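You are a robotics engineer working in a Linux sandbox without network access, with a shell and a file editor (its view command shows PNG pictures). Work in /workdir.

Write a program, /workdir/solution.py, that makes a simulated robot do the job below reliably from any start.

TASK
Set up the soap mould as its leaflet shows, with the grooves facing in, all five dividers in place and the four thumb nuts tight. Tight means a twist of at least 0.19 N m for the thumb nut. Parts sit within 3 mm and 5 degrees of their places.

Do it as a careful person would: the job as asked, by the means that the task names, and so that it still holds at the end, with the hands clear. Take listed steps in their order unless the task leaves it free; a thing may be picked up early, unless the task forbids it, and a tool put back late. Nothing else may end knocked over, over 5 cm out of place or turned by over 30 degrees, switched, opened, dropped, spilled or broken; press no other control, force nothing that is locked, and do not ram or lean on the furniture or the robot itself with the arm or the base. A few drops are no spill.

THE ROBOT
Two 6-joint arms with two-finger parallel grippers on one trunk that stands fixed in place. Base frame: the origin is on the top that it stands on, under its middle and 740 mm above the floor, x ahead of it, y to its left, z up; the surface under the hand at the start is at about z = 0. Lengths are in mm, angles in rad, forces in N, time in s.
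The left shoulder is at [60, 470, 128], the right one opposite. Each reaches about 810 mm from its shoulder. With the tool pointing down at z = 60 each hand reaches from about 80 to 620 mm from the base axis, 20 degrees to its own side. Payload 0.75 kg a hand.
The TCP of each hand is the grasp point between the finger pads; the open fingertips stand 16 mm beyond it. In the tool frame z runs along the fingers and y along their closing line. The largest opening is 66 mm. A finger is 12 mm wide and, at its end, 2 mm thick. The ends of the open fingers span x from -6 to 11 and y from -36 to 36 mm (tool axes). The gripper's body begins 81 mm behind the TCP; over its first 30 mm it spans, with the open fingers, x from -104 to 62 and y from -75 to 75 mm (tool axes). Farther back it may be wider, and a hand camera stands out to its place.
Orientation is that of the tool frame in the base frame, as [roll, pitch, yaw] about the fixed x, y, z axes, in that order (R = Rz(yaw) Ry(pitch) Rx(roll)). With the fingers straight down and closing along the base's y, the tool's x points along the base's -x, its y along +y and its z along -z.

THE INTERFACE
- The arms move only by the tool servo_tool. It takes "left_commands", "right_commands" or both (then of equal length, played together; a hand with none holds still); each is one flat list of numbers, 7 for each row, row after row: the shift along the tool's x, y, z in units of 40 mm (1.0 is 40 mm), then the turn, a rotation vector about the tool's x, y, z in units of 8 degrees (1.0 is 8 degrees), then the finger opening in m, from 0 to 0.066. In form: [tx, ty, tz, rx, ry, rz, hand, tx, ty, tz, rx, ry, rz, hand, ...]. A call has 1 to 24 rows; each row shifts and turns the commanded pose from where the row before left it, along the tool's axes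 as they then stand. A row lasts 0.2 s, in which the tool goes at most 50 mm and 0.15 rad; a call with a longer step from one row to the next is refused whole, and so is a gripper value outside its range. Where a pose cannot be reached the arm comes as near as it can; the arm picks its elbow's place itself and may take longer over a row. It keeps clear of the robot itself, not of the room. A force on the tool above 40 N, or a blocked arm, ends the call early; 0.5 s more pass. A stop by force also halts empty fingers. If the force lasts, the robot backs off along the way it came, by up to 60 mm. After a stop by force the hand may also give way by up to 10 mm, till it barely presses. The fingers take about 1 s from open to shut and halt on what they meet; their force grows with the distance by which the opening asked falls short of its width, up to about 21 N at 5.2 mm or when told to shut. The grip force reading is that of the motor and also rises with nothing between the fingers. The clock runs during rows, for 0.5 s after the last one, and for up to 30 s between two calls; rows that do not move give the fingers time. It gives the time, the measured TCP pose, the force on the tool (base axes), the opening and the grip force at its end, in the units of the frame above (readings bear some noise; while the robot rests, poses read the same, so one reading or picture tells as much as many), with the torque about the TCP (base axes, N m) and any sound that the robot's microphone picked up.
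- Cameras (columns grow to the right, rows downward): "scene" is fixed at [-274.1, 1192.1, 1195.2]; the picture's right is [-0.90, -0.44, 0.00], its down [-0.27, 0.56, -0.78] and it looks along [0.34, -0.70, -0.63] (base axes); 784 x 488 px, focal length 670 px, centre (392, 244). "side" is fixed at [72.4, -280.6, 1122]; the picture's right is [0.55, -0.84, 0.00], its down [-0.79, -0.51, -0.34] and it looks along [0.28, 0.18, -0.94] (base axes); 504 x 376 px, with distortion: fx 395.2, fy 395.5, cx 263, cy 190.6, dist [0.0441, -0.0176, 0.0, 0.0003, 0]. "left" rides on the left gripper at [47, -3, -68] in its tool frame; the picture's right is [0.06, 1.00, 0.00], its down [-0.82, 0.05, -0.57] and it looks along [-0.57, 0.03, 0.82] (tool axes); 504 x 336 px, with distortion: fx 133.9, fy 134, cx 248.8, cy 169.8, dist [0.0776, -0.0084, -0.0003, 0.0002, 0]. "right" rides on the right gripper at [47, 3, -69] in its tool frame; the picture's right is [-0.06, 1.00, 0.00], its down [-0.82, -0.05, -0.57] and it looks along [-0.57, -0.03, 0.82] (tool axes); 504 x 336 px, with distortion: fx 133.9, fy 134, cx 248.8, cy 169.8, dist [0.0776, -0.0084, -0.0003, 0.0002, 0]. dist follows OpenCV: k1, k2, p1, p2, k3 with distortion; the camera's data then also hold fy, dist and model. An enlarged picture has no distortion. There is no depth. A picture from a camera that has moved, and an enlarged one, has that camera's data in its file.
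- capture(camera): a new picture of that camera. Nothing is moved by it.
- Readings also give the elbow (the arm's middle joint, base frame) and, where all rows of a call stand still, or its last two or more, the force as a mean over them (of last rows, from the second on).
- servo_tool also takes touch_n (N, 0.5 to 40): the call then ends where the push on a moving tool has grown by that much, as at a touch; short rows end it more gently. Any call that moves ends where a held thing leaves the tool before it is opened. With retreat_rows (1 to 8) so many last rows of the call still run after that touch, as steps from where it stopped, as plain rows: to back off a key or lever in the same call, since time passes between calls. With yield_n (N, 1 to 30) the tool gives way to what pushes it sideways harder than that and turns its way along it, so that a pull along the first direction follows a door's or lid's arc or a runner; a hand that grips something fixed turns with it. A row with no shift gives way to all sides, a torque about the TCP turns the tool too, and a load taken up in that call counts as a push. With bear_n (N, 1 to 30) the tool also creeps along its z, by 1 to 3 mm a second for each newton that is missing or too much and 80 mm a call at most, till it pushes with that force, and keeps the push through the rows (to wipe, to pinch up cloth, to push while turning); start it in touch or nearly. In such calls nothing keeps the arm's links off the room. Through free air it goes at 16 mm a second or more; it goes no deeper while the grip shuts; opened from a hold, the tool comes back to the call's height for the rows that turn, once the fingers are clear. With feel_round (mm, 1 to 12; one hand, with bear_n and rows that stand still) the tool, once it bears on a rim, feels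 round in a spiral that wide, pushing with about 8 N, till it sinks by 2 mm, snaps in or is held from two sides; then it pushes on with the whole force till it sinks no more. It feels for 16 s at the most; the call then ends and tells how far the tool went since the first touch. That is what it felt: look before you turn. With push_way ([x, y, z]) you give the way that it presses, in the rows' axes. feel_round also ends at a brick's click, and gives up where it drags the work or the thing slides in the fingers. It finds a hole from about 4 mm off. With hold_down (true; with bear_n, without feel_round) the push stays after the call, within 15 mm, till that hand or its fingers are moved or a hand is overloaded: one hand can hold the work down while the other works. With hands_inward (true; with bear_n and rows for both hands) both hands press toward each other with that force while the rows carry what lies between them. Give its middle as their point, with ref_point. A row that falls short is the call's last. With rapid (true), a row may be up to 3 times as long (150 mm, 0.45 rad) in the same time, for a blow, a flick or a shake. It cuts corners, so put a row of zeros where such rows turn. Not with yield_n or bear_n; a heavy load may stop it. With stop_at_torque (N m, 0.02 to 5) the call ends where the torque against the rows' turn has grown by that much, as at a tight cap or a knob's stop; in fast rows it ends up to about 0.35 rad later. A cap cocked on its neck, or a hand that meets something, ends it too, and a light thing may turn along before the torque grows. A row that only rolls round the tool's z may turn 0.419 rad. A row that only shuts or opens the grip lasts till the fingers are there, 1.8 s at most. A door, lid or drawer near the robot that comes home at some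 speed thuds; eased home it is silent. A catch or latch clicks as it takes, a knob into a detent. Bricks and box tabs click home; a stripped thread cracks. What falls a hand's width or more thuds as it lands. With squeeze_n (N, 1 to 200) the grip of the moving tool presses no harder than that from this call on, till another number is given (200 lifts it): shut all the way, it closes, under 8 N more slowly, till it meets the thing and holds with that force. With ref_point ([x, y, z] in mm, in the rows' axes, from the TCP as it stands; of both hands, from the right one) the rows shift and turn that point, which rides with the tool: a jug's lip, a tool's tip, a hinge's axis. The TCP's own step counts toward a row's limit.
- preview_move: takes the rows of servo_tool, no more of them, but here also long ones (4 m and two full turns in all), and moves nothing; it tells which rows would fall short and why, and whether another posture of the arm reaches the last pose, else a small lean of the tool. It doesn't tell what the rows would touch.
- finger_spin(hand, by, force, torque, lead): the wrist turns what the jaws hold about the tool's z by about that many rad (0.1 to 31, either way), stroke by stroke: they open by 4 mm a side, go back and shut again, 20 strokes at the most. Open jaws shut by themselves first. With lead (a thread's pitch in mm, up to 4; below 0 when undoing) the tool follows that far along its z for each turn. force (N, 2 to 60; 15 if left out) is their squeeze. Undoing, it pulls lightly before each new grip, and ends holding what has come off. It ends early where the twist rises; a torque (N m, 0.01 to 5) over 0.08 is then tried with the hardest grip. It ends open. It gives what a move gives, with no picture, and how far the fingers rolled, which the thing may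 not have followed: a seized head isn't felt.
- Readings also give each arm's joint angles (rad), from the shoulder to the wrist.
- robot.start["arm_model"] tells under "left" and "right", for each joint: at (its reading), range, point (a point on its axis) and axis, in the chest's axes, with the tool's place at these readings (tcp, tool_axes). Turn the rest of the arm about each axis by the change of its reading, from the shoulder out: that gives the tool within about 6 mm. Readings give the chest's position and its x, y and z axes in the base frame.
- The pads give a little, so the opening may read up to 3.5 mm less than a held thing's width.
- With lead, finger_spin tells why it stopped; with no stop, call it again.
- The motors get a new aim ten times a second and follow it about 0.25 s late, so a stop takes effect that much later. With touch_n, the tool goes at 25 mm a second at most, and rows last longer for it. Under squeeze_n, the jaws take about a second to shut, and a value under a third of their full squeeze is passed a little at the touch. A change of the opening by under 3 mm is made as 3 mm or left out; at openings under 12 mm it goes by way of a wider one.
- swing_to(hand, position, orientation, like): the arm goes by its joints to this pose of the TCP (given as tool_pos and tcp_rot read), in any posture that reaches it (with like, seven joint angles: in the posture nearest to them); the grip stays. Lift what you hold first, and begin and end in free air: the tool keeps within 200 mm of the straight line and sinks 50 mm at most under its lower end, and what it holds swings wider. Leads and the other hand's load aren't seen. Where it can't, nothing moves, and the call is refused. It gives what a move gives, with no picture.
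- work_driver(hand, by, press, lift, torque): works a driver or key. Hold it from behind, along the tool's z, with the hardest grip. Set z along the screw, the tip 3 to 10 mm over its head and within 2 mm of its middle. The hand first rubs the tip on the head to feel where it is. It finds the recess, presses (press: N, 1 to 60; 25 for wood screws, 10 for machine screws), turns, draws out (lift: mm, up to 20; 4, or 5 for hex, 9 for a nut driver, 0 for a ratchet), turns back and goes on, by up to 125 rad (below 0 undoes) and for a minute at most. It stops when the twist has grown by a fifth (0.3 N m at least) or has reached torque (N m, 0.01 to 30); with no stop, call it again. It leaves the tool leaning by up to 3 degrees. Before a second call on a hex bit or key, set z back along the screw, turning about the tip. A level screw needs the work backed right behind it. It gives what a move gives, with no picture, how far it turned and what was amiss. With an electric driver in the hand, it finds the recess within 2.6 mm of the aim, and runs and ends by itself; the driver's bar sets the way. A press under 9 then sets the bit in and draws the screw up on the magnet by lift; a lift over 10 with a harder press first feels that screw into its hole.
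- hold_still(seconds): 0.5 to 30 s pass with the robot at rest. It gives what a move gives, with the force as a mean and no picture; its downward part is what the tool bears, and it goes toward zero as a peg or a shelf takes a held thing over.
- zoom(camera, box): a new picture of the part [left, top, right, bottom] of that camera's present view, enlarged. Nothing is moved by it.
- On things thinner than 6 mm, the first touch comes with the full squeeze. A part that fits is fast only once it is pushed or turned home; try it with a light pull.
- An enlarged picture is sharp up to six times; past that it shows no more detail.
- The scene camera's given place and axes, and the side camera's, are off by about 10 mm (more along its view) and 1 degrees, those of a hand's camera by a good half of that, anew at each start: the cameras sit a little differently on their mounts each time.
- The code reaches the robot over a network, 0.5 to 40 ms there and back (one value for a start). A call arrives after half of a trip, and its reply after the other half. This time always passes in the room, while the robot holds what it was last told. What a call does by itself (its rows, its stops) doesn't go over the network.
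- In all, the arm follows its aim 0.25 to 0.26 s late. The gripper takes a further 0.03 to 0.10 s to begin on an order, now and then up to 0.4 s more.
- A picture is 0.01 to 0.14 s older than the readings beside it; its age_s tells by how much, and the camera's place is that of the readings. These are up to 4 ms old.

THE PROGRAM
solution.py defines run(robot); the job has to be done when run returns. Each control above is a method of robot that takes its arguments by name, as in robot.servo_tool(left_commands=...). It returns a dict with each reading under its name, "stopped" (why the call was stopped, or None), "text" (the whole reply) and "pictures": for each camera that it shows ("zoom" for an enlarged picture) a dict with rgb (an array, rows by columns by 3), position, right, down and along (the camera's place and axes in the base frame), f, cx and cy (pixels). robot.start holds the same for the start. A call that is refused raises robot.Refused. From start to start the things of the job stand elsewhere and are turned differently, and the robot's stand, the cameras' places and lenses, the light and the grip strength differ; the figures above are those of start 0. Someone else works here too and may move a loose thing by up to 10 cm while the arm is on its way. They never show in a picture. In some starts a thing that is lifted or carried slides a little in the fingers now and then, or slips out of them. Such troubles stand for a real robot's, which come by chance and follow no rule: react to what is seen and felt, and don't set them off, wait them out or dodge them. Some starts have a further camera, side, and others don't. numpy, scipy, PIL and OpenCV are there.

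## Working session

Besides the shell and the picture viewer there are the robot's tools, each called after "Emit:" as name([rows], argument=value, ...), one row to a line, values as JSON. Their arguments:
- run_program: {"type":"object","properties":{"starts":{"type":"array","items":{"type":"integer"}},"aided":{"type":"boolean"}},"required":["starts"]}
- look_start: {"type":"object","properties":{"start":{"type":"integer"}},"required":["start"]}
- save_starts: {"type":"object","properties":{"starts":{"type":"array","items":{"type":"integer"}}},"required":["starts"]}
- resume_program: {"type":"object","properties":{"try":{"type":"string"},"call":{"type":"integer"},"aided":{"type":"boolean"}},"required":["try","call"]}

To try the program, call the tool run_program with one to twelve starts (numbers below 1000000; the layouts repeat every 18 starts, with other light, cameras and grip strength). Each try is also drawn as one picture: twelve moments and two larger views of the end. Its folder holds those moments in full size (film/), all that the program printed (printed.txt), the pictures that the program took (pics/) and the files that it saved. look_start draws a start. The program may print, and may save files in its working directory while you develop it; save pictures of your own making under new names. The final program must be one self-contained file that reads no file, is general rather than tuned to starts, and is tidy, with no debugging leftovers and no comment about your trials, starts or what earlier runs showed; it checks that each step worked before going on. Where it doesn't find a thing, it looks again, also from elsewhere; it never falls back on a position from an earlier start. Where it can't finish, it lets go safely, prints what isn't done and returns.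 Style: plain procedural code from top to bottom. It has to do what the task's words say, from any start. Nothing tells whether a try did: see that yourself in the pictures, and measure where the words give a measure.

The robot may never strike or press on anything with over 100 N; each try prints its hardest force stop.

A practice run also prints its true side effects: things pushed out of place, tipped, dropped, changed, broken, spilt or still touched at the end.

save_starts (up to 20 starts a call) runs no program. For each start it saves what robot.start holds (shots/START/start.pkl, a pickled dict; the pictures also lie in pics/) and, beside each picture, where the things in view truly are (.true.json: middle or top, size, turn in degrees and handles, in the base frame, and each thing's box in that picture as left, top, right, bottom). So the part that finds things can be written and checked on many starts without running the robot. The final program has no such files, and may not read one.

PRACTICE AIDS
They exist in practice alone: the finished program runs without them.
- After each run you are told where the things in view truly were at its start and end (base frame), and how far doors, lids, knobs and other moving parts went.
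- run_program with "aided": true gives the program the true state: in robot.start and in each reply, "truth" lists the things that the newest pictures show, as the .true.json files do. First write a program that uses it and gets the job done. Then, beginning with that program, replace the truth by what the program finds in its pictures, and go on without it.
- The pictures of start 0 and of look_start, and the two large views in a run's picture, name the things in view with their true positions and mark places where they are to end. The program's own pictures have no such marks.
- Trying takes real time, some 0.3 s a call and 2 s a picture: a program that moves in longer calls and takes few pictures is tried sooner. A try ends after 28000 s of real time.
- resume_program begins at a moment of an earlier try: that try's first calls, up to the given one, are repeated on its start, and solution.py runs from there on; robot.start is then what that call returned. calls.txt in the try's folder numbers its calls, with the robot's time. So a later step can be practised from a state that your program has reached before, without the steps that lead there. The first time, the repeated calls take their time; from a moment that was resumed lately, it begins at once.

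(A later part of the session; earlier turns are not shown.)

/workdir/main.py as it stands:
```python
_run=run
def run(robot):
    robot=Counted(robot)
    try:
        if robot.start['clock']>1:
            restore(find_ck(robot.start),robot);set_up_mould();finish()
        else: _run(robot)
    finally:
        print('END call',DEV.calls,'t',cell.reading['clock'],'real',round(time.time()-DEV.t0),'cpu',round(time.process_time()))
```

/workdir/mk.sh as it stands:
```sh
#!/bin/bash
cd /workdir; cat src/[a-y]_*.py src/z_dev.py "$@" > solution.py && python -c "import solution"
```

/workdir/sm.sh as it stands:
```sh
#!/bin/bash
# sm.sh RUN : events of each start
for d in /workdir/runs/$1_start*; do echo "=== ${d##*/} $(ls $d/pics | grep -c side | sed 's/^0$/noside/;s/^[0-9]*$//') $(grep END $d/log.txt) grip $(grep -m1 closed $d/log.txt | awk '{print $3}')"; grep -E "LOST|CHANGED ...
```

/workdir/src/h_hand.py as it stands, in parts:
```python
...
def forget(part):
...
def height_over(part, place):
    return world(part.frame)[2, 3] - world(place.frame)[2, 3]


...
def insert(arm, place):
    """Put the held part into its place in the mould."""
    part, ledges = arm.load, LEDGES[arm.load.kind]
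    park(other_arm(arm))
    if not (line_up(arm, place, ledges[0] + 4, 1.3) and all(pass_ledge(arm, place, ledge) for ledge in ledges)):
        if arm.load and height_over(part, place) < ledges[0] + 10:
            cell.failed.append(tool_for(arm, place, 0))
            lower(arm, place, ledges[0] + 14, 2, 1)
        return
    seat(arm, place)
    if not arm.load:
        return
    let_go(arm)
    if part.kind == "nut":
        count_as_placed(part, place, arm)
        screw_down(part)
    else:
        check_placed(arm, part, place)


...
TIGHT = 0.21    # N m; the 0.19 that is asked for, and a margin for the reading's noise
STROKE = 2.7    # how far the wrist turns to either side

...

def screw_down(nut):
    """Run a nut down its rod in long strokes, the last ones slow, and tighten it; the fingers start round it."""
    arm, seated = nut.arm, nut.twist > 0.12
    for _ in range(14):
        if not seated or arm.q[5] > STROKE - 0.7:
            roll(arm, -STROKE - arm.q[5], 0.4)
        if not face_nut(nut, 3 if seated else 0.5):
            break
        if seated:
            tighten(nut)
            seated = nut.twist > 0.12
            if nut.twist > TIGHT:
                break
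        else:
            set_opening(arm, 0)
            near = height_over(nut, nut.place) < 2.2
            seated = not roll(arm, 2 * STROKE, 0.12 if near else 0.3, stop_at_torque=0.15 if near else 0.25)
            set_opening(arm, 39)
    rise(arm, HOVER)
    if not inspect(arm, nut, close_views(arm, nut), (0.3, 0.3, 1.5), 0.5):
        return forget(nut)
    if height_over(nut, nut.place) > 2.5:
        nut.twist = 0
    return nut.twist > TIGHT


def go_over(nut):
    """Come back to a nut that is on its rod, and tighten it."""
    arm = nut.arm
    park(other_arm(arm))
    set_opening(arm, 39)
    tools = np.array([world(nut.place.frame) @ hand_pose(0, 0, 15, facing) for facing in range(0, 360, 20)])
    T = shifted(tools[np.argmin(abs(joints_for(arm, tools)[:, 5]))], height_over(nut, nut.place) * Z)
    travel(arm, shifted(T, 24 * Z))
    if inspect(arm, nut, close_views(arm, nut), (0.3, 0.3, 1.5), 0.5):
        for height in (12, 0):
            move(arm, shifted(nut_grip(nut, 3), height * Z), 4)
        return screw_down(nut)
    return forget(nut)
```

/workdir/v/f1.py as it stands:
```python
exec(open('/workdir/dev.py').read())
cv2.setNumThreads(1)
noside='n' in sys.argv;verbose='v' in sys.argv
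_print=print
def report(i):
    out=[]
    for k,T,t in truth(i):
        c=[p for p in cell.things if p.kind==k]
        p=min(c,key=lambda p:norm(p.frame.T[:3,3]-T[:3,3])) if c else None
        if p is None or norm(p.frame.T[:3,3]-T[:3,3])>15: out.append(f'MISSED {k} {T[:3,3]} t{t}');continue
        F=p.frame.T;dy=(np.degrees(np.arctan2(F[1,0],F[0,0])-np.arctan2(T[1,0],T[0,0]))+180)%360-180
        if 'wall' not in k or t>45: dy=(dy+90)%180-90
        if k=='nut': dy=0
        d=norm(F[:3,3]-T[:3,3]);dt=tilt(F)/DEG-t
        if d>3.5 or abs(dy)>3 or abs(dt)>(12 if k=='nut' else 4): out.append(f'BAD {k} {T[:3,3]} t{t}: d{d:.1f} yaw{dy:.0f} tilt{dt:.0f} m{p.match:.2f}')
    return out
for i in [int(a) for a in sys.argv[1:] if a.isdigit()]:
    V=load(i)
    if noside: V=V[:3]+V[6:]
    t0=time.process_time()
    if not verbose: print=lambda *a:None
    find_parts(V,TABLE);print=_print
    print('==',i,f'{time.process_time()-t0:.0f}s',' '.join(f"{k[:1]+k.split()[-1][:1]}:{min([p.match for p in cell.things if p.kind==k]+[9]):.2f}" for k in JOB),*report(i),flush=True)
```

Emit:
run_program(starts=[26], aided=true)

```text
start 26: the program ran to its end; ended at 58 s after 41 calls; force stops 0; side effects: none; picture: runs/022_start26/film.png
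truly, at the start (base frame, mm): long mould wall middle [460.0, -5.0, 30.0], turned -90.0 degrees; short mould wall middle [303.0, -183.0, 35.0], turned 180.0 degrees; long divider middle [460.0, -305.0, 26.0], turned -90.0 degrees; clamp bar middle [425.0, 290.0, 16.0], turned -90.0 degrees; long mould wall middle [496.0, -15.0, 30.0], turned 89.0 degrees; short mould wall middle [342.0, -255.0, 35.0], turned 2.0 degrees; long divider middle [518.0, -305.0, 26.0], turned -90.0 degrees; clamp bar middle [475.0, 290.0, 16.0], turned -90.0 degrees; short divider middle [310.0, -295.0, 26.0], turned 0.0 degrees; short divider middle [310.0, -347.0, 26.0], turned 0.0 degrees; short divider middle [310.0, -399.0, 26.0], turned 0.0 degrees; mould lid middle [259.0, 317.0, 32.0], turned -131.0 degrees; thumb nut middle [564.0, 459.0, 8.0], turned -106.0 degrees; thumb nut middle [563.0, 316.0, 18.0], turned 3.0 degrees; thumb nut middle [530.0, 260.0, 18.0], turned -90.0 degrees; thumb nut middle [538.0, 114.0, 18.0], turned -176.0 degrees
truly, at the end (base frame, mm): long mould wall middle [460.0, -5.0, 30.0], turned -90.0 degrees; short mould wall middle [303.0, -183.0, 35.0], turned 180.0 degrees; long divider middle [460.0, -305.0, 26.0], turned -90.0 degrees; clamp bar middle [425.0, 290.0, 16.0], turned -90.0 degrees; long mould wall middle [496.0, -15.0, 30.0], turned 89.0 degrees; short mould wall middle [342.0, -255.0, 35.0], turned 2.0 degrees; long divider middle [518.0, -305.0, 26.0], turned -90.0 degrees; clamp bar middle [475.0, 290.0, 16.0], turned -90.0 degrees; short divider middle [310.0, -295.0, 26.0], turned 0.0 degrees; short divider middle [310.0, -347.0, 26.0], turned 0.0 degrees; short divider middle [310.0, -399.0, 26.0], turned 0.0 degrees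; mould lid middle [259.0, 317.0, 32.0], turned -131.0 degrees; thumb nut middle [564.0, 459.0, 8.0], turned -106.0 degrees; thumb nut middle [563.0, 316.0, 18.0], turned 3.0 degrees; thumb nut middle [530.0, 260.0, 18.0], turned -90.0 degrees; thumb nut middle [538.0, 114.0, 18.0], turned -176.0 degrees
, 'right_finger_force', 'right_joint angles', 'right_elbow', "left joints allow a turn about the tool's z of", 'chest position', 'chest axes', 'truth', 'pictures']
[-0.1, 0.01, 0.08] [-3.0, 3.5, -2.1] 0.86
[-0.08, 0.03, 0.06] [-1.9, 2.1, -2.5] 0.86
[-0.07, 0.01, 0.08] [-1.9, 2.0, -2.1] 0.86
[-0.11, -0.01, 0.06] [-1.5, 2.4, -0.4] 0.86
[-0.07, 0.02, 0.1] [-1.5, 2.6, -0.8] 0.86
[0.14, 0.0, 0.06] [3.7, -4.5, 2.1] 0.86
[0.12, 0.0, 0.08] [3.2, -4.0, 2.8] 0.86
[0.13, 0.02, 0.04] [2.8, -4.1, 0.9] 0.86
[0.12, -0.02, 0.04] [2.1, -2.8, 2.0] 0.86
[0.07, 0.01, 0.07] [2.0, -2.6, 1.7] 0.86
clock: 21.8
left_tool_pos: [329.1, 127.0, 223.2]
left_tcp_rot: [3.124, -0.014, 3.097]
left_wrist_force: [2.0, -2.6, 1.7]
left_mean force: [1.81, -3.02, 1.63]
left_moment: [0.07, 0.01, 0.07]
left_width: 49.9
left_finger_force: 0.0
left_joint angles: [0.906, 0.286, 0.0, 1.206, 0.0, 1.674, 0.86]
left_elbow: [147.0, 359.1, 398.8]
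right_tool_pos: [321.2, -144.5, 223.9]
right_tcp_rot: [-3.124, -0.016, -3.136]
right_wrist_force: [-1.1, -0.8, -0.9]
right_mean force: [-1.41, -1.44, -0.61]
right_moment: [0.03, -0.07, 0.0]
right_width: 66.1
right_finger_force: 0.1
right_joint angles: [0.894, 0.216, 0.0, 1.302, 0.003, 1.646, 0.887]
right_elbow: [137.0, -373.9, 408.0]
chest position: [-0.1, -0.0, 128.0]
chest axes: [[1.0, 0.0, 0.0], [0.0, 1.0, 0.0], [0.0, 0.0, 1.0]]
[0.09, 0.0, 0.05] [1.4, -3.2, 1.9]
[0.09, 0.01, 0.04] [1.3, -2.6, 1.6]
[0.12, -0.02, 0.05] [2.0, -2.6, 0.9]
[0.11, -0.04, 0.03] [1.6, -1.5, 1.4]
[0.08, 0.03, 0.03] [1.0, -1.9, 0.8]
[0.11, -0.02, 0.01] [1.5, -1.3, 1.8]
[0.07, -0.01, 0.04] [1.6, -2.7, 0.7]
[0.06, 0.0, 0.06] [1.1, -1.3, 0.4]
[0.08, 0.0, 0.04] [1.9, -1.5, 0.5]
[0.06, 0.02, 0.05] [1.9, -2.4, 0.8]
s5 [0.03, 0.11, 0.08] [1.3, -0.9, 1.1]
s5 [0.0, -0.1, 0.11] [-6.6, 6.9, -4.2]
s5 [0.06, 0.1, 0.08] [-2.6, 3.2, -1.8]
s5 [0.08, -0.05, 0.1] [-4.0, 5.1, -2.7]
s5 [0.17, 0.0, 0.09] [-0.2, 0.3, 0.1]
s5 [-0.03, -0.11, 0.1] [-2.7, 4.7, -2.1]
s5 [0.14, 0.0, 0.11] [2.3, -3.4, 2.3]
s5 [-0.03, -0.14, 0.13] [-2.4, 3.5, -2.2]
s5 [0.11, -0.08, 0.11] [1.9, -3.2, 1.9]
s5 [0.1, -0.03, 0.1] [0.3, -0.5, 0.4]
s1 [0.03, 0.12, 0.1] [3.7, -4.9, 3.2]
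s1 [-0.1, -0.09, 0.13] [-4.3, 5.8, -3.4]
s1 [0.02, 0.14, 0.09] [1.8, -1.1, 1.6]
s1 [0.09, -0.05, 0.07] [-1.2, 0.5, -0.1]
s1 [0.03, 0.08, 0.1] [3.4, -5.8, 2.5]
s1 [-0.02, -0.13, 0.12] [-1.2, 0.2, -0.3]
s1 [-0.03, -0.11, 0.11] [0.0, -1.2, 0.7]
s1 [0.18, 0.01, 0.11] [3.0, -4.9, 3.1]
s1 [0.0, -0.11, 0.14] [-0.4, -0.2, -0.3]
s1 [0.04, 0.14, 0.08] [5.3, -6.5, 3.7]
```

```bash
cd /workdir && python - <<'E'
def sub(f,a,b):
    s=open(f).read(); assert s.count(a)==1,(f,a,s.count(a)); open(f,'w').write(s.replace(a,b))
sub('src/h_hand.py','''def screw_down(nut):
    """Run a nut down its rod in long strokes, the last ones slow, and tighten it; the fingers start round it."""''','''def screw_down(nut, aims):
    """Run a nut down its rod in long strokes, the last ones slow, and tighten it till it meets one aim after another.

    The open fingers start round the nut.
    """''')
sub('src/h_hand.py','''            if nut.twist > TIGHT:
                break
        else:''','''            if nut.twist > aims[0]:
                break
            aims = aims[1:] or aims
        else:''')
sub('src/h_hand.py','''        return forget(nut)
    if height_over(nut, nut.place) > 2.5:
        nut.twist = 0
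    return nut.twist > TIGHT
''','''        forget(nut)
    elif height_over(nut, nut.place) > 2.5:
        nut.twist = 0
''')
sub('src/h_hand.py','''        return screw_down(nut)
    return forget(nut)''','''        screw_down(nut, [TIGHT + 0.06, TIGHT + 0.04, TIGHT + 0.02, TIGHT])
    else:
        forget(nut)''')
sub('src/h_hand.py','''        screw_down(part)
''','''        screw_down(part, [SNUG])
''')
sub('src/h_hand.py','''STROKE = 2.7''','''SNUG = 0.12     # N m; a nut that takes this much is down on its bar
STROKE = 2.7''')
s=open('src/h_hand.py').read(); s=s.replace('nut.twist > 0.12','nut.twist > SNUG'); open('src/h_hand.py','w').write(s)
E
./mk.sh main.py && python v/f1.py n 0 3 8 15 2>&1 | tail -30 | cut -c1-200
```

```text
== 0 44s lw:0.42 sw:0.25 ld:0.36 sd:0.44 ll:0.40 bb:0.48 nn:0.38
== 3 40s lw:0.49 sw:0.39 ld:0.34 sd:0.52 ll:0.36 bb:0.50 nn:0.37
== 8 32s lw:0.48 sw:0.47 ld:0.40 sd:0.36 ll:0.56 bb:0.54 nn:0.38
== 15 37s lw:0.51 sw:0.34 ld:0.39 sd:0.46 ll:0.50 bb:0.39 nn:0.39
```

Emit:
run_program(starts=[27,28,29,30,31,32,33,34,35], aided=true)

```text
start 27: the program ran to its end; ended at 1957 s after 1622 calls; force stops 0; side effects: none; picture: runs/023_start27/film.png
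truly, at the start (base frame, mm): long mould wall middle [460.0, -105.0, 30.0], turned -90.0 degrees; short mould wall middle [303.0, -283.0, 35.0], turned -180.0 degrees; long divider middle [460.0, -405.0, 26.0], turned -90.0 degrees; clamp bar middle [425.0, 190.0, 16.0], turned -90.0 degrees; long mould wall middle [518.0, -105.0, 30.0], turned 90.0 degrees; short mould wall middle [211.0, -387.0, 35.0], turned -87.0 degrees; long divider middle [518.0, -405.0, 26.0], turned -90.0 degrees; clamp bar middle [475.0, 190.0, 16.0], turned -90.0 degrees; short divider middle [310.0, -395.0, 26.0], turned 0.0 degrees; short divider middle [310.0, -447.0, 26.0], turned 0.0 degrees; short divider middle [310.0, -499.0, 26.0], turned 0.0 degrees; mould lid middle [237.0, 180.0, 32.0], turned 149.0 degrees; thumb nut middle [426.0, 345.0, 10.0], turned -22.0 degrees; thumb nut middle [557.0, 326.0, 18.0], turned 92.0 degrees; thumb nut middle [536.0, 265.0, 18.0], turned 14.0 degrees; thumb nut middle [532.0, 73.0, 18.0], turned 155.0 degrees
truly, at the end (base frame, mm): long mould wall middle [230.0, -103.0, 47.0], turned -91.0 degrees; short mould wall middle [307.0, 11.0, 52.0], turned 179.0 degrees; long divider middle [282.0, -104.0, 43.0], turned -91.0 degrees; clamp bar middle [381.0, -106.0, 83.0], turned -91.0 degrees; long mould wall middle [381.0, -106.0, 47.0], turned 89.0 degrees; short mould wall middle [304.0, -219.0, 52.0], turned -1.0 degrees; long divider middle [328.0, -105.0, 43.0], turned -91.0 degrees; clamp bar middle [231.0, -104.0, 83.0], turned -91.0 degrees; short divider middle [305.0, -158.0, 43.0], turned 179.0 degrees; short divider middle [306.0, -50.0, 43.0], turned -1.0 degrees; short divider middle [305.0, -104.0, 43.0], turned 179.0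 degrees; mould lid middle [306.0, -104.0, 83.0], turned -91.0 degrees; thumb nut middle [379.0, -219.0, 97.0], turned 131.0 degrees; thumb nut middle [383.0, 8.0, 97.0], turned 81.0 degrees; thumb nut middle [233.0, 11.0, 97.0], turned 101.0 degrees; thumb nut middle [229.0, -217.0, 97.0], turned -157.0 degrees

start 28: the program ran to its end; ended at 2012 s after 1867 calls; force stops 0; side effects: none; picture: runs/023_start28/film.png
truly, at the start (base frame, mm): long mould wall middle [460.0, -5.0, 30.0], turned -90.0 degrees; short mould wall middle [303.0, -183.0, 35.0], turned -180.0 degrees; long divider middle [460.0, -305.0, 26.0], turned -90.0 degrees; clamp bar middle [425.0, 290.0, 16.0], turned -90.0 degrees; long mould wall middle [518.0, -5.0, 30.0], turned 90.0 degrees; short mould wall middle [303.0, -233.0, 35.0], turned 0.0 degrees; long divider middle [518.0, -305.0, 26.0], turned -90.0 degrees; clamp bar middle [475.0, 290.0, 16.0], turned -90.0 degrees; short divider middle [310.0, -295.0, 26.0], turned 0.0 degrees; short divider middle [310.0, -347.0, 26.0], turned 0.0 degrees; short divider middle [310.0, -399.0, 26.0], turned 0.0 degrees; mould lid middle [254.0, 266.0, 32.0], turned 28.0 degrees; thumb nut middle [459.0, 452.0, 13.0], turned 2.0 degrees; thumb nut middle [545.0, 379.0, 18.0], turned -141.0 degrees; thumb nut middle [564.0, 258.0, 18.0], turned 78.0 degrees; thumb nut middle [543.0, 189.0, 18.0], turned 116.0 degrees
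truly, at the end (base frame, mm): long mould wall middle [235.0, -4.0, 47.0], turned -91.0 degrees; short mould wall middle [307.0, -120.0, 52.0], turned -1.0 degrees; long divider middle [287.0, -5.0, 43.0], turned -92.0 degrees; clamp bar middle [386.0, -8.0, 83.0], turned -91.0 degrees; long mould wall middle [386.0, -7.0, 47.0], turned 89.0 degrees; short mould wall middle [314.0, 109.0, 52.0], turned 178.0 degrees; long divider middle [333.0, -6.0, 43.0], turned -92.0 degrees; clamp bar middle [236.0, -4.0, 83.0], turned 88.0 degrees; short divider middle [309.0, -60.0, 43.0], turned -1.0 degrees; short divider middle [310.0, -6.0, 43.0], turned -1.0 degrees; short divider middle [313.0, 49.0, 43.0], turned 179.0 degrees; mould lid middle [309.0, -6.0, 83.0], turned 88.0 degrees; thumb nut middle [322.0, 173.0, 23.0], turned -66.0 degrees; thumb nut middle [238.0, 110.0, 97.0], turned -74.0 degrees; thumb nut middle [383.0, -121.0, 97.0], turned -155.0 degrees; thumb nut middle [388.0, 107.0, 97.0], turned -106.0 degrees

start 29: the program ran to its end; ended at 2009 s after 1734 calls; force stops 0; side effects: none; picture: runs/023_start29/film.png
truly, at the start (base frame, mm): long mould wall middle [460.0, 45.0, 30.0], turned -90.0 degrees; short mould wall middle [303.0, -133.0, 35.0], turned -180.0 degrees; long divider middle [460.0, -255.0, 26.0], turned -90.0 degrees; clamp bar middle [425.0, 340.0, 16.0], turned -90.0 degrees; long mould wall middle [518.0, 45.0, 30.0], turned 90.0 degrees; short mould wall middle [351.0, -188.0, 35.0], turned 6.0 degrees; long divider middle [518.0, -255.0, 26.0], turned -90.0 degrees; clamp bar middle [475.0, 340.0, 16.0], turned -90.0 degrees; short divider middle [310.0, -245.0, 26.0], turned 0.0 degrees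; short divider middle [310.0, -297.0, 26.0], turned 0.0 degrees; short divider middle [310.0, -349.0, 26.0], turned 0.0 degrees; mould lid middle [276.0, 371.0, 32.0], turned -18.0 degrees; thumb nut middle [576.0, 323.0, 10.0], turned 179.0 degrees; thumb nut middle [530.0, 370.0, 18.0], turned -90.0 degrees; thumb nut middle [551.0, 460.0, 18.0], turned -151.0 degrees; thumb nut middle [530.0, 250.0, 18.0], turned -90.0 degrees
truly, at the end (base frame, mm): long mould wall middle [228.0, 56.0, 47.0], turned -94.0 degrees; short mould wall middle [311.0, 165.0, 52.0], turned 176.0 degrees; long divider middle [280.0, 53.0, 43.0], turned 86.0 degrees; clamp bar middle [378.0, 45.0, 83.0], turned -94.0 degrees; long mould wall middle [379.0, 46.0, 47.0], turned 86.0 degrees; short mould wall middle [295.0, -63.0, 52.0], turned -4.0 degrees; long divider middle [326.0, 50.0, 43.0], turned -94.0 degrees; clamp bar middle [228.0, 56.0, 83.0], turned 86.0 degrees; short divider middle [299.0, -3.0, 43.0], turned -4.0 degrees; short divider middle [303.0, 51.0, 43.0], turned -4.0 degrees; short divider middle [306.0, 105.0, 43.0], turned 176.0 degrees; mould lid middle [303.0, 51.0, 83.0], turned 86.0 degrees; thumb nut middle [370.0, -68.0, 97.0], turned 104.0 degrees; thumb nut middle [221.0, -58.0, 97.0], turned -126.0 degrees; thumb nut middle [387.0, 159.0, 97.0], turned -63.0 degrees; thumb nut middle [237.0, 170.0, 97.0], turned 40.0 degrees

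start 30: the program ran to its end; ended at 2087 s after 1810 calls; force stops 0; side effects: none; picture: runs/023_start30/film.png
truly, at the start (base frame, mm): long mould wall middle [460.0, -5.0, 30.0], turned -90.0 degrees; short mould wall middle [275.0, -184.0, 35.0], turned -1.0 degrees; long divider middle [460.0, -305.0, 26.0], turned -90.0 degrees; clamp bar middle [437.0, 316.0, 16.0], turned 93.0 degrees; long mould wall middle [522.0, 18.0, 30.0], turned -103.0 degrees; short mould wall middle [303.0, -233.0, 35.0], turned 0.0 degrees; long divider middle [518.0, -305.0, 26.0], turned -90.0 degrees; clamp bar middle [475.0, 290.0, 16.0], turned -90.0 degrees; short divider middle [310.0, -295.0, 26.0], turned 0.0 degrees; short divider middle [310.0, -347.0, 26.0], turned 0.0 degrees; short divider middle [310.0, -399.0, 26.0], turned 0.0 degrees; mould lid middle [272.0, 307.0, 32.0], turned 101.0 degrees; thumb nut middle [523.0, 431.0, 18.0], turned 8.0 degrees; thumb nut middle [530.0, 320.0, 18.0], turned -90.0 degrees; thumb nut middle [580.0, 281.0, 8.0], turned 98.0 degrees; thumb nut middle [530.0, 200.0, 18.0], turned -90.0 degrees
truly, at the end (base frame, mm): long mould wall middle [232.0, -4.0, 47.0], turned -92.0 degrees; short mould wall middle [311.0, 108.0, 52.0], turned 177.0 degrees; long divider middle [329.0, -8.0, 43.0], turned -93.0 degrees; clamp bar middle [381.0, -10.0, 83.0], turned 87.0 degrees; long mould wall middle [382.0, -10.0, 47.0], turned 87.0 degrees; short mould wall middle [301.0, -121.0, 52.0], turned -3.0 degrees; long divider middle [283.0, -6.0, 43.0], turned -93.0 degrees; clamp bar middle [232.0, -3.0, 83.0], turned 87.0 degrees; short divider middle [304.0, -61.0, 43.0], turned -2.0 degrees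; short divider middle [306.0, -7.0, 43.0], turned -3.0 degrees; short divider middle [309.0, 47.0, 43.0], turned 178.0 degrees; mould lid middle [307.0, -7.0, 83.0], turned 88.0 degrees; thumb nut middle [236.0, 110.0, 97.0], turned -21.0 degrees; thumb nut middle [386.0, 104.0, 97.0], turned -48.0 degrees; thumb nut middle [226.0, -117.0, 97.0], turned 10.0 degrees; thumb nut middle [376.0, -124.0, 97.0], turned -60.0 degrees

start 31: the program ran to its end; ended at 2199 s after 1858 calls; force stops 0; side effects: none; picture: runs/023_start31/film.png
truly, at the start (base frame, mm): long mould wall middle [465.0, -51.0, 30.0], turned 95.0 degrees; short mould wall middle [303.0, -183.0, 35.0], turned 180.0 degrees; long divider middle [460.0, -305.0, 26.0], turned -90.0 degrees; clamp bar middle [425.0, 290.0, 16.0], turned -90.0 degrees; long mould wall middle [518.0, -5.0, 30.0], turned 90.0 degrees; short mould wall middle [338.0, -249.0, 35.0], turned 7.0 degrees; long divider middle [518.0, -305.0, 26.0], turned -90.0 degrees; clamp bar middle [475.0, 290.0, 16.0], turned -90.0 degrees; short divider middle [310.0, -295.0, 26.0], turned 0.0 degrees; short divider middle [310.0, -347.0, 26.0], turned 0.0 degrees; short divider middle [310.0, -399.0, 26.0], turned 0.0 degrees; mould lid middle [269.0, 366.0, 32.0], turned 67.0 degrees; thumb nut middle [484.0, 444.0, 12.0], turned -6.0 degrees; thumb nut middle [441.0, 451.0, 11.0], turned -157.0 degrees; thumb nut middle [580.0, 353.0, 8.0], turned 146.0 degrees; thumb nut middle [530.0, 200.0, 18.0], turned -90.0 degrees
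truly, at the end (base frame, mm): long mould wall middle [385.0, -5.0, 47.0], turned 89.0 degrees; short mould wall middle [312.0, 112.0, 52.0], turned 179.0 degrees; long divider middle [333.0, -4.0, 43.0], turned -91.0 degrees; clamp bar middle [234.0, -2.0, 83.0], turned 89.0 degrees; long mould wall middle [234.0, -2.0, 47.0], turned -91.0 degrees; short mould wall middle [308.0, -118.0, 52.0], turned -1.0 degrees; long divider middle [287.0, -3.0, 43.0], turned -91.0 degrees; clamp bar middle [385.0, -4.0, 83.0], turned -91.0 degrees; short divider middle [309.0, -57.0, 43.0], turned -1.0 degrees; short divider middle [310.0, -3.0, 43.0], turned -1.0 degrees; short divider middle [311.0, 50.0, 43.0], turned 179.0 degrees; mould lid middle [309.0, -2.0, 83.0], turned 89.0 degrees; thumb nut middle [233.0, -116.0, 97.0], turned 93.0 degrees; thumb nut middle [383.0, -118.0, 97.0], turned -89.0 degrees; thumb nut middle [236.0, 112.0, 97.0], turned -78.0 degrees; thumb nut middle [386.0, 110.0, 97.0], turned 77.0 degrees

start 32: the program ran to its end; ended at 2170 s after 1832 calls; force stops 1, the hardest at 53 N; side effects: none; picture: runs/023_start32/film.png
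truly, at the start (base frame, mm): long mould wall middle [460.0, -5.0, 30.0], turned -90.0 degrees; short mould wall middle [303.0, -183.0, 35.0], turned -180.0 degrees; long divider middle [460.0, -305.0, 26.0], turned -90.0 degrees; clamp bar middle [382.0, 288.0, 16.0], turned -100.0 degrees; long mould wall middle [518.0, -5.0, 30.0], turned 90.0 degrees; short mould wall middle [303.0, -233.0, 35.0], turned 0.0 degrees; long divider middle [518.0, -305.0, 26.0], turned -90.0 degrees; clamp bar middle [475.0, 290.0, 16.0], turned -90.0 degrees; short divider middle [310.0, -295.0, 26.0], turned 0.0 degrees; short divider middle [310.0, -347.0, 26.0], turned 0.0 degrees; short divider middle [310.0, -399.0, 26.0], turned 0.0 degrees; mould lid middle [207.0, 300.0, 32.0], turned -159.0 degrees; thumb nut middle [581.0, 399.0, 13.0], turned -86.0 degrees; thumb nut middle [519.0, 379.0, 18.0], turned -117.0 degrees; thumb nut middle [530.0, 260.0, 18.0], turned -90.0 degrees; thumb nut middle [519.0, 173.0, 18.0], turned -144.0 degrees
truly, at the end (base frame, mm): long mould wall middle [231.0, -1.0, 47.0], turned -90.0 degrees; short mould wall middle [306.0, -117.0, 52.0], turned 0.0 degrees; long divider middle [284.0, -2.0, 43.0], turned -90.0 degrees; clamp bar middle [231.0, -1.0, 83.0], turned 90.0 degrees; long mould wall middle [382.0, -3.0, 47.0], turned 89.0 degrees; short mould wall middle [308.0, 112.0, 52.0], turned 180.0 degrees; long divider middle [330.0, -2.0, 43.0], turned -90.0 degrees; clamp bar middle [381.0, -4.0, 83.0], turned 89.0 degrees; short divider middle [307.0, -2.0, 43.0], turned -1.0 degrees; short divider middle [306.0, -56.0, 43.0], turned -1.0 degrees; short divider middle [308.0, 52.0, 43.0], turned 179.0 degrees; mould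 lid middle [306.0, -3.0, 83.0], turned -90.0 degrees; thumb nut middle [280.0, 33.0, 90.0], turned -135.0 degrees; thumb nut middle [383.0, 111.0, 97.0], turned 30.0 degrees; thumb nut middle [233.0, 112.0, 97.0], turned 22.0 degrees; thumb nut middle [381.0, -117.0, 97.0], turned -6.0 degrees

start 33: the program ran to its end; ended at 1971 s after 1665 calls; force stops 0; side effects: none; picture: runs/023_start33/film.png
truly, at the start (base frame, mm): long mould wall middle [460.0, -5.0, 30.0], turned -90.0 degrees; short mould wall middle [315.0, -168.0, 35.0], turned 6.0 degrees; long divider middle [460.0, -305.0, 26.0], turned -90.0 degrees; clamp bar middle [425.0, 290.0, 16.0], turned -90.0 degrees; long mould wall middle [491.0, -221.0, 30.0], turned -89.0 degrees; short mould wall middle [339.0, -441.0, 35.0], turned 1.0 degrees; long divider middle [518.0, -305.0, 26.0], turned -90.0 degrees; clamp bar middle [475.0, 447.0, 15.0], turned -93.0 degrees; short divider middle [310.0, -295.0, 26.0], turned 0.0 degrees; short divider middle [310.0, -347.0, 26.0], turned 0.0 degrees; short divider middle [310.0, -399.0, 26.0], turned 0.0 degrees; mould lid middle [252.0, 302.0, 32.0], turned -11.0 degrees; thumb nut middle [530.0, 380.0, 18.0], turned -90.0 degrees; thumb nut middle [377.0, 162.0, 18.0], turned 147.0 degrees; thumb nut middle [588.0, 259.0, 8.0], turned -180.0 degrees; thumb nut middle [530.0, 200.0, 18.0], turned -90.0 degrees
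truly, at the end (base frame, mm): long mould wall middle [383.0, -5.0, 47.0], turned 90.0 degrees; short mould wall middle [307.0, 109.0, 52.0], turned -180.0 degrees; long divider middle [285.0, -5.0, 43.0], turned -90.0 degrees; clamp bar middle [232.0, -6.0, 83.0], turned 90.0 degrees; long mould wall middle [233.0, -6.0, 47.0], turned -90.0 degrees; short mould wall middle [308.0, -121.0, 52.0], turned 0.0 degrees; long divider middle [331.0, -5.0, 43.0], turned -90.0 degrees; clamp bar middle [383.0, -6.0, 83.0], turned 90.0 degrees; short divider middle [308.0, -60.0, 43.0], turned 0.0 degrees; short divider middle [309.0, 49.0, 43.0], turned 0.0 degrees; short divider middle [308.0, -6.0, 43.0], turned 0.0 degrees; mould lid middle [308.0, -4.0, 83.0], turned -90.0 degrees; thumb nut middle [232.0, 108.0, 97.0], turned -39.0 degrees; thumb nut middle [382.0, 108.0, 97.0], turned 36.0 degrees; thumb nut middle [383.0, -120.0, 97.0], turned -133.0 degrees; thumb nut middle [233.0, -120.0, 97.0], turned -8.0 degrees

start 34: the program ran to its end; ended at 2015 s after 1685 calls; force stops 0; side effects: none; picture: runs/023_start34/film.png
truly, at the start (base frame, mm): long mould wall middle [469.0, -145.0, 30.0], turned 96.0 degrees; short mould wall middle [303.0, -283.0, 35.0], turned -180.0 degrees; long divider middle [460.0, -405.0, 26.0], turned -90.0 degrees; clamp bar middle [425.0, 190.0, 16.0], turned -90.0 degrees; long mould wall middle [518.0, -105.0, 30.0], turned 90.0 degrees; short mould wall middle [238.0, -346.0, 35.0], turned 164.0 degrees; long divider middle [518.0, -405.0, 26.0], turned -90.0 degrees; clamp bar middle [569.0, 349.0, 6.0], turned -39.0 degrees; short divider middle [310.0, -395.0, 26.0], turned 0.0 degrees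; short divider middle [310.0, -447.0, 26.0], turned 0.0 degrees; short divider middle [310.0, -499.0, 26.0], turned 0.0 degrees; mould lid middle [230.0, 238.0, 32.0], turned 161.0 degrees; thumb nut middle [575.0, 144.0, 10.0], turned 72.0 degrees; thumb nut middle [576.0, 227.0, 10.0], turned -105.0 degrees; thumb nut middle [470.0, 186.0, 18.0], turned -8.0 degrees; thumb nut middle [524.0, 59.0, 18.0], turned 162.0 degrees
truly, at the end (base frame, mm): long mould wall middle [232.0, -102.0, 47.0], turned -92.0 degrees; short mould wall middle [303.0, -219.0, 52.0], turned -2.0 degrees; long divider middle [285.0, -104.0, 43.0], turned -92.0 degrees; clamp bar middle [232.0, -102.0, 83.0], turned -92.0 degrees; long mould wall middle [383.0, -108.0, 47.0], turned 88.0 degrees; short mould wall middle [312.0, 10.0, 52.0], turned 178.0 degrees; long divider middle [331.0, -106.0, 43.0], turned -92.0 degrees; clamp bar middle [382.0, -108.0, 83.0], turned -92.0 degrees; short divider middle [305.0, -158.0, 43.0], turned -2.0 degrees; short divider middle [308.0, -104.0, 43.0], turned -2.0 degrees; short divider middle [311.0, -50.0, 43.0], turned -2.0 degrees; mould lid middle [308.0, -105.0, 83.0], turned 87.0 degrees; thumb nut middle [228.0, -215.0, 97.0], turned 153.0 degrees; thumb nut middle [387.0, 7.0, 97.0], turned -34.0 degrees; thumb nut middle [237.0, 13.0, 97.0], turned 112.0 degrees; thumb nut middle [377.0, -221.0, 97.0], turned -118.0 degrees

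start 35: the program ran to its end; ended at 1893 s after 1603 calls; force stops 0; side effects: none; picture: runs/023_start35/film.png
truly, at the start (base frame, mm): long mould wall middle [460.0, -105.0, 30.0], turned -90.0 degrees; short mould wall middle [303.0, -283.0, 35.0], turned -180.0 degrees; long divider middle [460.0, -405.0, 26.0], turned -90.0 degrees; clamp bar middle [425.0, 190.0, 16.0], turned -90.0 degrees; long mould wall middle [518.0, -105.0, 30.0], turned 90.0 degrees; short mould wall middle [413.0, -581.0, 8.0], turned 9.0 degrees; long divider middle [518.0, -405.0, 26.0], turned -90.0 degrees; clamp bar middle [475.0, 190.0, 16.0], turned -90.0 degrees; short divider middle [310.0, -395.0, 26.0], turned 0.0 degrees; short divider middle [310.0, -447.0, 26.0], turned 0.0 degrees; short divider middle [310.0, -499.0, 26.0], turned 0.0 degrees; mould lid middle [212.0, 224.0, 32.0], turned 1.0 degrees; thumb nut middle [530.0, 280.0, 18.0], turned -90.0 degrees; thumb nut middle [389.0, 84.0, 18.0], turned 83.0 degrees; thumb nut middle [551.0, 325.0, 18.0], turned 85.0 degrees; thumb nut middle [522.0, 46.0, 18.0], turned 10.0 degrees
truly, at the end (base frame, mm): long mould wall middle [383.0, -110.0, 47.0], turned 88.0 degrees; short mould wall middle [304.0, -221.0, 52.0], turned -2.0 degrees; long divider middle [330.0, -108.0, 43.0], turned -92.0 degrees; clamp bar middle [233.0, -105.0, 83.0], turned -92.0 degrees; long mould wall middle [233.0, -104.0, 47.0], turned -92.0 degrees; short mould wall middle [311.0, 8.0, 52.0], turned 178.0 degrees; long divider middle [284.0, -106.0, 43.0], turned 88.0 degrees; clamp bar middle [384.0, -110.0, 83.0], turned -92.0 degrees; short divider middle [306.0, -161.0, 43.0], turned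 -2.0 degrees; short divider middle [310.0, -52.0, 43.0], turned 178.0 degrees; short divider middle [307.0, -107.0, 43.0], turned -2.0 degrees; mould lid middle [308.0, -108.0, 83.0], turned 88.0 degrees; thumb nut middle [237.0, 9.0, 97.0], turned 63.0 degrees; thumb nut middle [387.0, 5.0, 97.0], turned 64.0 degrees; thumb nut middle [379.0, -223.0, 97.0], turned -132.0 degrees; thumb nut middle [229.0, -218.0, 97.0], turned 143.0 degrees
```

```bash
cd /workdir; cp -r src old/src_023; ./sm.sh 023
```

```text
=== 023_start27  END call 1622 t 1957.2 real 5947 cpu 195 grip 21.0
  COMPARE bar 0.53 truth [162. 295.  16.] y-90 t0 est-truth [-1.1  1.8  5.2] y90.4 t2.3
Twists of the nuts, N m: 0.28 0.31 0.27 0.28
=== 023_start28  END call 1867 t 2011.8 real 5877 cpu 235 grip 24.3
   CHANGED 3.8299557466931122 3.0086254937370116 truth [146. 457.  13.] y2 t90 est-truth [ 0.4 -0.6  0.5] y2.7 t90.0
   LOST nut
   LOST nut
   LOST nut
  missing ['nut']
Not done: 1 x nut not in place; a nut took only 0.17 N m
Twists of the nuts, N m: 0.23 0.17 0.29
=== 023_start29  END call 1734 t 2009.4 real 6073 cpu 208 grip 29.5
Twists of the nuts, N m: 0.35 0.36 0.36 0.32
=== 023_start30  END call 1810 t 2087.4 real 6415 cpu 207 grip 24.5
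   CHANGED 6.254500820667306 0.42756717039713305 truth [267. 286.   8.] y98 t0 est-truth [0.4 0.5 6.2] y0.8 t22.4
   CHANGED 3.575341244641371 0.38820716884761863 truth [267. 286.   8.] y98 t0 est-truth [1.  0.2 2.7] y0.4 t0.2
Twists of the nuts, N m: 0.25 0.28 0.26 0.28
=== 023_start31  END call 1858 t 2199.4 real 6480 cpu 208 grip 20.4
   LOST short divider
   STOPPED stopped in row 20 (right hand): the held thing left the tool; the commanded pose is now the measured one [0.7, 3.2, 2.3] [ -76.51 -127.76  114.18]
Twists of the nuts, N m: 0.29 0.30 0.28 0.24
=== 023_start32  END call 1832 t 2170.1 real 6021 cpu 269 grip 26.1
   LOST nut
  COMPARE nut 0.32 truth [-47. 177.  18.] y165 t180 est-truth [-0.5 -1.5  4.8] y-0.8 t7.3
   STOPPED stopped in row 3 (left hand): the force on the tool passed its limit at 53 N (the readings are from after the stop); the commanded pose is now the measured one
   LOST nut
  COMPARE nut 0.41 truth [-47. 177.  18.] y165 t180 est-truth [ 0.2 -1.2 -3.9] y-1.1 t5.0
   CHANGED 6.566682961332774 3.1368016199356883 truth [-47. 177.  18.] y165 t180 est-truth [ 0.7 -1.4  2.7] y154.5 t177.4
  gone nut [-46.31 175.63  20.67] 0.21567215732733624
   CHANGED 1.5749187983353616 3.101657548874284 truth [-47. 177.  18.] y165 t180 est-truth [-0.2 -0.8  0.7] y4.6 t178.8
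   LOST nut
  missing ['nut']
Not done: 1 x nut not in place
Twists of the nuts, N m: 0.24 0.23 0.22
=== 023_start33  END call 1665 t 1970.7 real 6034 cpu 213 grip 29.8
Twists of the nuts, N m: 0.29 0.29 0.38 0.29
=== 023_start34  END call 1685 t 2015.0 real 6018 cpu 223 grip 29.8
   STOPPED stopped in row 5 (left hand): the held thing left the tool; the commanded pose is now the measured one [-0.3, -0.7, 0.0] [-83.47 344.78 160.98]
   LOST lid
   LOST nut
Twists of the nuts, N m: 0.30 0.37 0.31 0.39
=== 023_start35  END call 1603 t 1892.6 real 5679 cpu 210 grip 33.8
Twists of the nuts, N m: 0.38 0.31 0.34 0.39
```

```bash
cd /workdir && grep -n -E "PLAN nut|CARRY nut|LOST|CHANGED|at grip|closed|line up|ledge|lower|find nut|in mould|TWIST|CHECKP" runs/023_start28/log.txt | awk -F: '$1>640' | cut -c1-215 | tail -75
```

```text
642:CARRY nut 0.0 l[x2 l0]>goal(76,114,97 y150 t0)
648:   line up 0.89 1.25 truth [ 76. 114. 117.] y-97 t0 est-truth [ 1.4 -0.7 -0.8] y149.5 t0.1
649:      lower 8 [-0.7  0.1 -2.3] [1.0, -3.5, 5.4]
651:   ledge 14 14 1.2 [ 0.3 -8.4]
652:      lower 4 [ 0.1 -0.   1.7] [7.9, -10.2, 2.9]
675:   TWIST 0.295 [0.11 0.1  0.13 0.12] [0.2  0.31 0.29 0.28] [ 77.46 118.95 113.41]
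678:CHECKPOINT nut call 1196 t 1368.0 real 4428 cpu 155
679:PLAN nut [251.24 262.86  17.35] 3.2 l[x0 l12]>rest(-35,-35,85 y0 t0) r[x-1 l0]>goal(76,-114,97 y-0 t0)
687:   at grip [ 0.3  0.9 -0.4 -0.2 -0.1  0.1] truth [251. 263.  18.] y78 t0 est-truth [ 0.6 -0.5  1. ] y0.0 t1.6
688:   closed 24.5 24.2
690:CHECKPOINT nut call 1211 t 1389.1 real 4461 cpu 157
692:CARRY nut 3.2 l[x0 l12]>rest(-35,-35,85 y0 t0) r[x-1 l0]>goal(76,-113,97 y-0 t0)
699:   line up 0.84 -0.94 truth [-34. -35.  91.] y77 t1 est-truth [-0.4  0.6  0.8] y-0.1 t0.2
700:      lower -1.5 [-0.1 -0.5  2.4] [3.2, -6.8, 9.6]
703:CHECKPOINT nut call 1235 t 1409.6 real 4514 cpu 161
704:PLAN nut [-35.15 -35.5   85.84] 0.0 r[x-1 l0]>goal(74,-115,97 y-0 t0)
713:   at grip [ 0.4  1.1  1.3 -0.  -0.  -0. ] truth [-35. -36.  85.] y78 t0 est-truth [ 0.2 -0.4 -0. ] y-0.0 t1.6
714:   closed 24.5 23.9
716:CHECKPOINT nut call 1252 t 1435.9 real 4560 cpu 164
718:CARRY nut 0.0 r[x-2 l2]>goal(74,-115,97 y150 t0)
724:   line up 0.81 -0.91 truth [  74. -115.  114.] y-134 t1 est-truth [ 0.5 -0.2  0.1] y150.0 t0.0
725:      lower 8 [0.2 0.1 0.4] [2.0, 1.1, 2.5]
727:   ledge 14 14 1.2 [ 0.4 -5.5]
728:      lower 4 [-0.2  0.8  2. ] [5.6, 5.5, 8.6]
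750:   TWIST 0.23 [0.1  0.16 0.12 0.16] [0.09 0.1  0.04 0.09 0.16 0.2  0.22 0.28] [  64.17 -115.81  111.97]
753:CHECKPOINT nut call 1361 t 1607.2 real 5217 cpu 172
754:PLAN nut [145.64 460.17  13.07] 3.7 l[x0 l36]>rest(-35,-35,85 y90 t0) r[x-1 l0]>goal(-80,-114,97 y-1 t0)
760:   CHANGED 3.8299557466931122 3.0086254937370116 truth [146. 457.  13.] y2 t90 est-truth [ 0.4 -0.6  0.5] y2.7 t90.0
761:CHECKPOINT nut call 1371 t 1628.3 real 5243 cpu 174
762:PLAN nut [146.41 456.43  13.45] 3.8 l[x0 l36]>rest(-35,-35,85 y180 t0) r[x-1 l0]>goal(-80,-114,97 y-1 t0)
770:   at grip [-50.1  -1.7 -15.2 -63.4  10.1 -49.7] truth [146. 457.  13.] y2 t90 est-truth [-0.3 -0.8  0.3] y2.2 t90.2
771:   closed 0.0 19.3
773:   LOST nut
793:  in mould nut 3 [np.float64(0.01), np.float64(0.02)] [ 1.4 -0.9 15.2]
795:  find nut 0 0 [147. 457.  13.] 0.13 0.43 179
797:CHECKPOINT nut call 1437 t 1681.3 real 5314 cpu 180
798:PLAN nut [146.66 456.86  12.88] 3.9 l[x0 l48]>rest(-35,-35,85 y135 t0) r[x-1 l0]>goal(-80,-114,97 y-1 t0)
806:   LOST nut
826:  in mould nut 3 [np.float64(0.01), np.float64(0.02)] [ 0.4 -0.8 15.4]
828:  find nut 0 0 [147. 457.  12.] 0.1 0.32 223
830:CHECKPOINT nut call 1492 t 1725.7 real 5378 cpu 188
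831:PLAN nut [146.52 457.14  12.08] 3.9 l[x0 l48]>rest(-35,-35,85 y-135 t0) r[x1 l0]>goal(-80,-114,97 y-1 t0)
840:   at grip [ 0.6 -1.7  1.4  0.1  0.1  0.1] truth [146. 457.  13.] y2 t90 est-truth [ 0.4 -0.4  0.5] y2.3 t90.3
841:   closed 24.5 24.5
843:CHECKPOINT nut call 1506 t 1746.7 real 5406 cpu 191
845:CARRY nut 3.6 l[x-0 l47]>rest(-35,-70,85 y135 t0) r[x-1 l0]>goal(-79,-114,97 y-1 t0)
857:   line up 318.12 6.71 truth [ 21. 243.  97.] y140 t48 est-truth [ 0.6  0.1 -0.1] y65.2 t47.3
861:      lower -1.5 [ 33.3 302.9  -3.6] [0.4, 0.4, 2.5]
865:   LOST nut
885:  in mould nut 3 [np.float64(0.01), np.float64(0.02)] [ 1.3 -0.8 15.5]
887:  find nut 0 0 [ 12. 184.  16.] 0.11 0.15 208
889:  find nut 0 1 [-75. 115.  97.] 0.34 0.42 85
891:  find nut 0 1 [  71. -117.   97.] 0.31 0.33 134
893:  find nut 0 1 [ 10. 186.  30.] 0.13 0.18 257
895:  find nut 0 1 [281. -64. 270.] 0.06 0.08 48
897:CHECKPOINT nut call 1621 t 1844.9 real 5588 cpu 208
916:  in mould nut 3 [np.float64(0.03), np.float64(0.03)] [-0.7  2.5 -1.8]
918:  find nut 0 0 [ 11. 183.  22.] 0.13 0.15 217
920:  find nut 0 1 [  71. -117.   97.] 0.3 0.29 211
922:  find nut 0 1 [  9. 178.  24.] 0.15 0.33 196
924:CHECKPOINT nut call 1662 t 1881.6 real 5648 cpu 219
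944:CHECKPOINT nut call 1703 t 1907.4 real 5690 cpu 223
964:CHECKPOINT nut call 1744 t 1932.7 real 5734 cpu 226
984:CHECKPOINT nut call 1785 t 1958.7 real 5784 cpu 229
1004:CHECKPOINT nut call 1826 t 1983.8 real 5834 cpu 232
1024:CHECKPOINT nut call 1867 t 2011.8 real 5877 cpu 235
```

```bash
cd /workdir && sed -n '762,773p;798,806p;845,866p;922,945p' runs/023_start28/log.txt | cut -c1-215; grep -n TWIST runs/023_start28/log.txt | cut -c1-200
```

```text
PLAN nut [146.41 456.43  13.45] 3.8 l[x0 l36]>rest(-35,-35,85 y180 t0) r[x-1 l0]>goal(-80,-114,97 y-1 t0)
      travel [-2.1 -6.8  5. ] 84.84
[195 c1377] inspect nut:0.29/170 mat:0.39/444 left d[ 0.5 -1.  -0.2  0.1  0.2 -0. ] part d[-0.5  0.4 -0.2  0.1  0.5  0. ]
      turns [np.float64(0.3), np.float64(0.11), np.float64(0.09), np.float64(0.1)]
      move [ -2.4 -10.5  24.7] 83.72
[196 c1383] inspect nut:0.28/129 mat:0.38/271 left d[ 0.1 -0.4  0.1  0.   0.  -0. ] part d[-0.1  0.1  0.  -0.1 -0.1 -0. ]
      move [ -3.7 -13.4  35.7] 82.74
      move [ -4.7 -17.2  49.3] 81.24
   at grip [-50.1  -1.7 -15.2 -63.4  10.1 -49.7] truth [146. 457.  13.] y2 t90 est-truth [-0.3 -0.8  0.3] y2.2 t90.2
   closed 0.0 19.3
      move [-3.6 -0.2 -7. ] 0.98
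   LOST nut
PLAN nut [146.66 456.86  12.88] 3.9 l[x0 l48]>rest(-35,-35,85 y135 t0) r[x-1 l0]>goal(-80,-114,97 y-1 t0)
      travel [131.5 -35.9  97.8] 99.55
[205 c1444] inspect nut:0.29/174 mat:0.34/475 left d[ 1.3 -0.3  0.   0.   0.1 -0. ] part d[ 0.6 -0.7 -0.3 -0.7  0.2  0. ]
      turns [np.float64(0.29), np.float64(0.12), np.float64(0.1), np.float64(0.09)]
      move [129.6 -34.4 112.5] 97.92
[206 c1448] inspect mat:0.47/98 left d[ 0.5 -0.1 -0.   0.   0.1  0. ] part d[0. 0. 0. 0. 0. 0.]
[207 c1448] inspectP mat:0.47/98 left d[ 0.5 -0.1 -0.   0.   0.1  0. ] part d[0. 0. 0. 0. 0. 0.]
      move [  1.8   1.8 -28.9] 0.95
   LOST nut
CARRY nut 3.6 l[x-0 l47]>rest(-35,-70,85 y135 t0) r[x-1 l0]>goal(-79,-114,97 y-1 t0)
      travel [106.3 320.8  30.6] 93.57
[220 c1516] inspect nut:0.35/139 mat:0.56/123 base:0.53/150 left d[ 0.9 -0.5 -0.6  0.   0.1 -0.1] part d[-0.1  0.3 -0.5  1.4  0.4  0. ]
      move [100.9 316.3  36.2] 90.38
      move [ 93.6 316.6  35.5] 87.23
[221 c1530] inspect nut:0.39/137 mat:0.45/93 base:0.53/171 short wall:0.17/38 left d[ 0.9  0.3 -0.   0.1  0.1 -0. ] part d[-0.  -0.1 -0.1 -0.7 -0.1  0. ]
      move [ 84.3 314.1  22.2] 84.51
      move [ 75.3 312.7  19.1] 81.68
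[222 c1544] inspect nut:0.40/149 mat:0.27/69 base:0.37/242 left d[ 0.6  0.6 -0.7  0.1  0.1  0.1] part d[-0.1  0.1 -0.5 -0.2  0.1  0. ]
      move [ 66.2 310.3   6.8] 79.28
      move [ 56.8 308.2   6.9] 76.29
[223 c1558] inspect nut:0.40/152 mat:0.21/54 base:0.38/306 short wall:0.07/28 left d[ 0.9 -0.1 -0.9  0.   0.   0.1] part d[-0.1 -0.   0.  -0.1  0.1 -0. ]
   line up 318.12 6.71 truth [ 21. 243.  97.] y140 t48 est-truth [ 0.6  0.1 -0.1] y65.2 t47.3
      move [ 50.9 307.   -8.6] 74.9
      move [ 42.2 304.3  -9.6] 72.44
      move [ 33.5 299.8 -10.3] 69.59
      lower -1.5 [ 33.3 302.9  -3.6] [0.4, 0.4, 2.5]
      move [243.8 165.4  31.2] 71.11
[224 c1578] inspect nut:0.00/243 mat:0.54/171 base:0.33/360 lid:0.20/109 left d[ 0.2 -0.2 -1.4  0.4  0.3  0.1] part d[-0.5  0.7 -0.1 -0.1 -0.   0. ]
[225 c1578] inspectP nut:0.00/243 mat:0.54/171 base:0.33/360 lid:0.20/109 left d[ 0.2 -0.2 -1.4  0.4  0.3  0.1] part d[-2.  -0.  -1.  -0.1  0.2 -0. ]
   LOST nut
      travel [91.7 -4.   7.2] 27.32
  find nut 0 1 [  9. 178.  24.] 0.15 0.33 196
  missing []
CHECKPOINT nut call 1662 t 1881.6 real 5648 cpu 219
      travel [-112.1  163.2   17.3] 31.36
[242 c1672] hand base:0.37/58 mat:0.43/99 left d[ 1.1 -0.4 -0.7  0.1  0.2 -0. ]
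      travel [-117.1  -36.3   16.6] 30.66
[243 c1676] hand base:0.35/61 mat:0.42/100 left d[ 0.4  0.  -0.1  0.   0.   0. ]
      travel [ 53.1 -36.3  16.6] 30.56
[244 c1680] hand base:0.36/61 mat:0.42/99 left d[ 0.3 -0.1 -0.2  0.   0.1  0. ]
      travel [ 53.5 123.5  17.1] 30.62
[245 c1684] hand base:0.35/62 lid:0.20/49 mat:0.44/99 left d[-0.1  0.1  0.1 -0.  -0.  -0. ]
      travel [  83.2 -114.7   22.5] 30.13
      travel [ -0.4  -0.4 -12.5] 1.45
[246 c1689] hand base:0.21/111 lid:0.12/86 short wall:0.10/10 short wall:0.12/16 mat:0.59/59 right d[-0.1  0.1 -0.7 -0.1  0.  -0. ]
      travel [-1.  -3.3  1.4] 0.67
[247 c1693] hand base:0.25/49 mat:0.60/49 right d[ 0.5 -0.1 -0.6  0.  -0.1 -0.2]
      travel [1.2 1.6 5.8] 0.8
[248 c1697] hand base:0.27/58 bar:0.17/32 mat:0.52/101 right d[ 0.1 -0.5 -0.2  0.1 -0.  -0. ]
      travel [-0.6 -0.7 -4.9] 0.6
[249 c1701] hand base:0.26/105 bar:0.13/10 mat:0.50/131 right d[ 0.1 -0.7 -1.1 -0.1 -0.2  0.1]
      travel [1.5 2.2 3.7] 0.86
  missing []
CHECKPOINT nut call 1703 t 1907.4 real 5690 cpu 223
      travel [-146.3  141.8   19.3] 53.27
625:   TWIST 0.171 [0.15 0.14 0.13 0.14] [0.17 0.18 0.14 0.12 0.13 0.1  0.16 0.15] [-71.26 115.63 111.38]
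675:   TWIST 0.295 [0.11 0.1  0.13 0.12] [0.2  0.31 0.29 0.28] [ 77.46 118.95 113.41]
750:   TWIST 0.23 [0.1  0.16 0.12 0.16] [0.09 0.1  0.04 0.09 0.16 0.2  0.22 0.28] [  64.17 -115.81  111.97]
```

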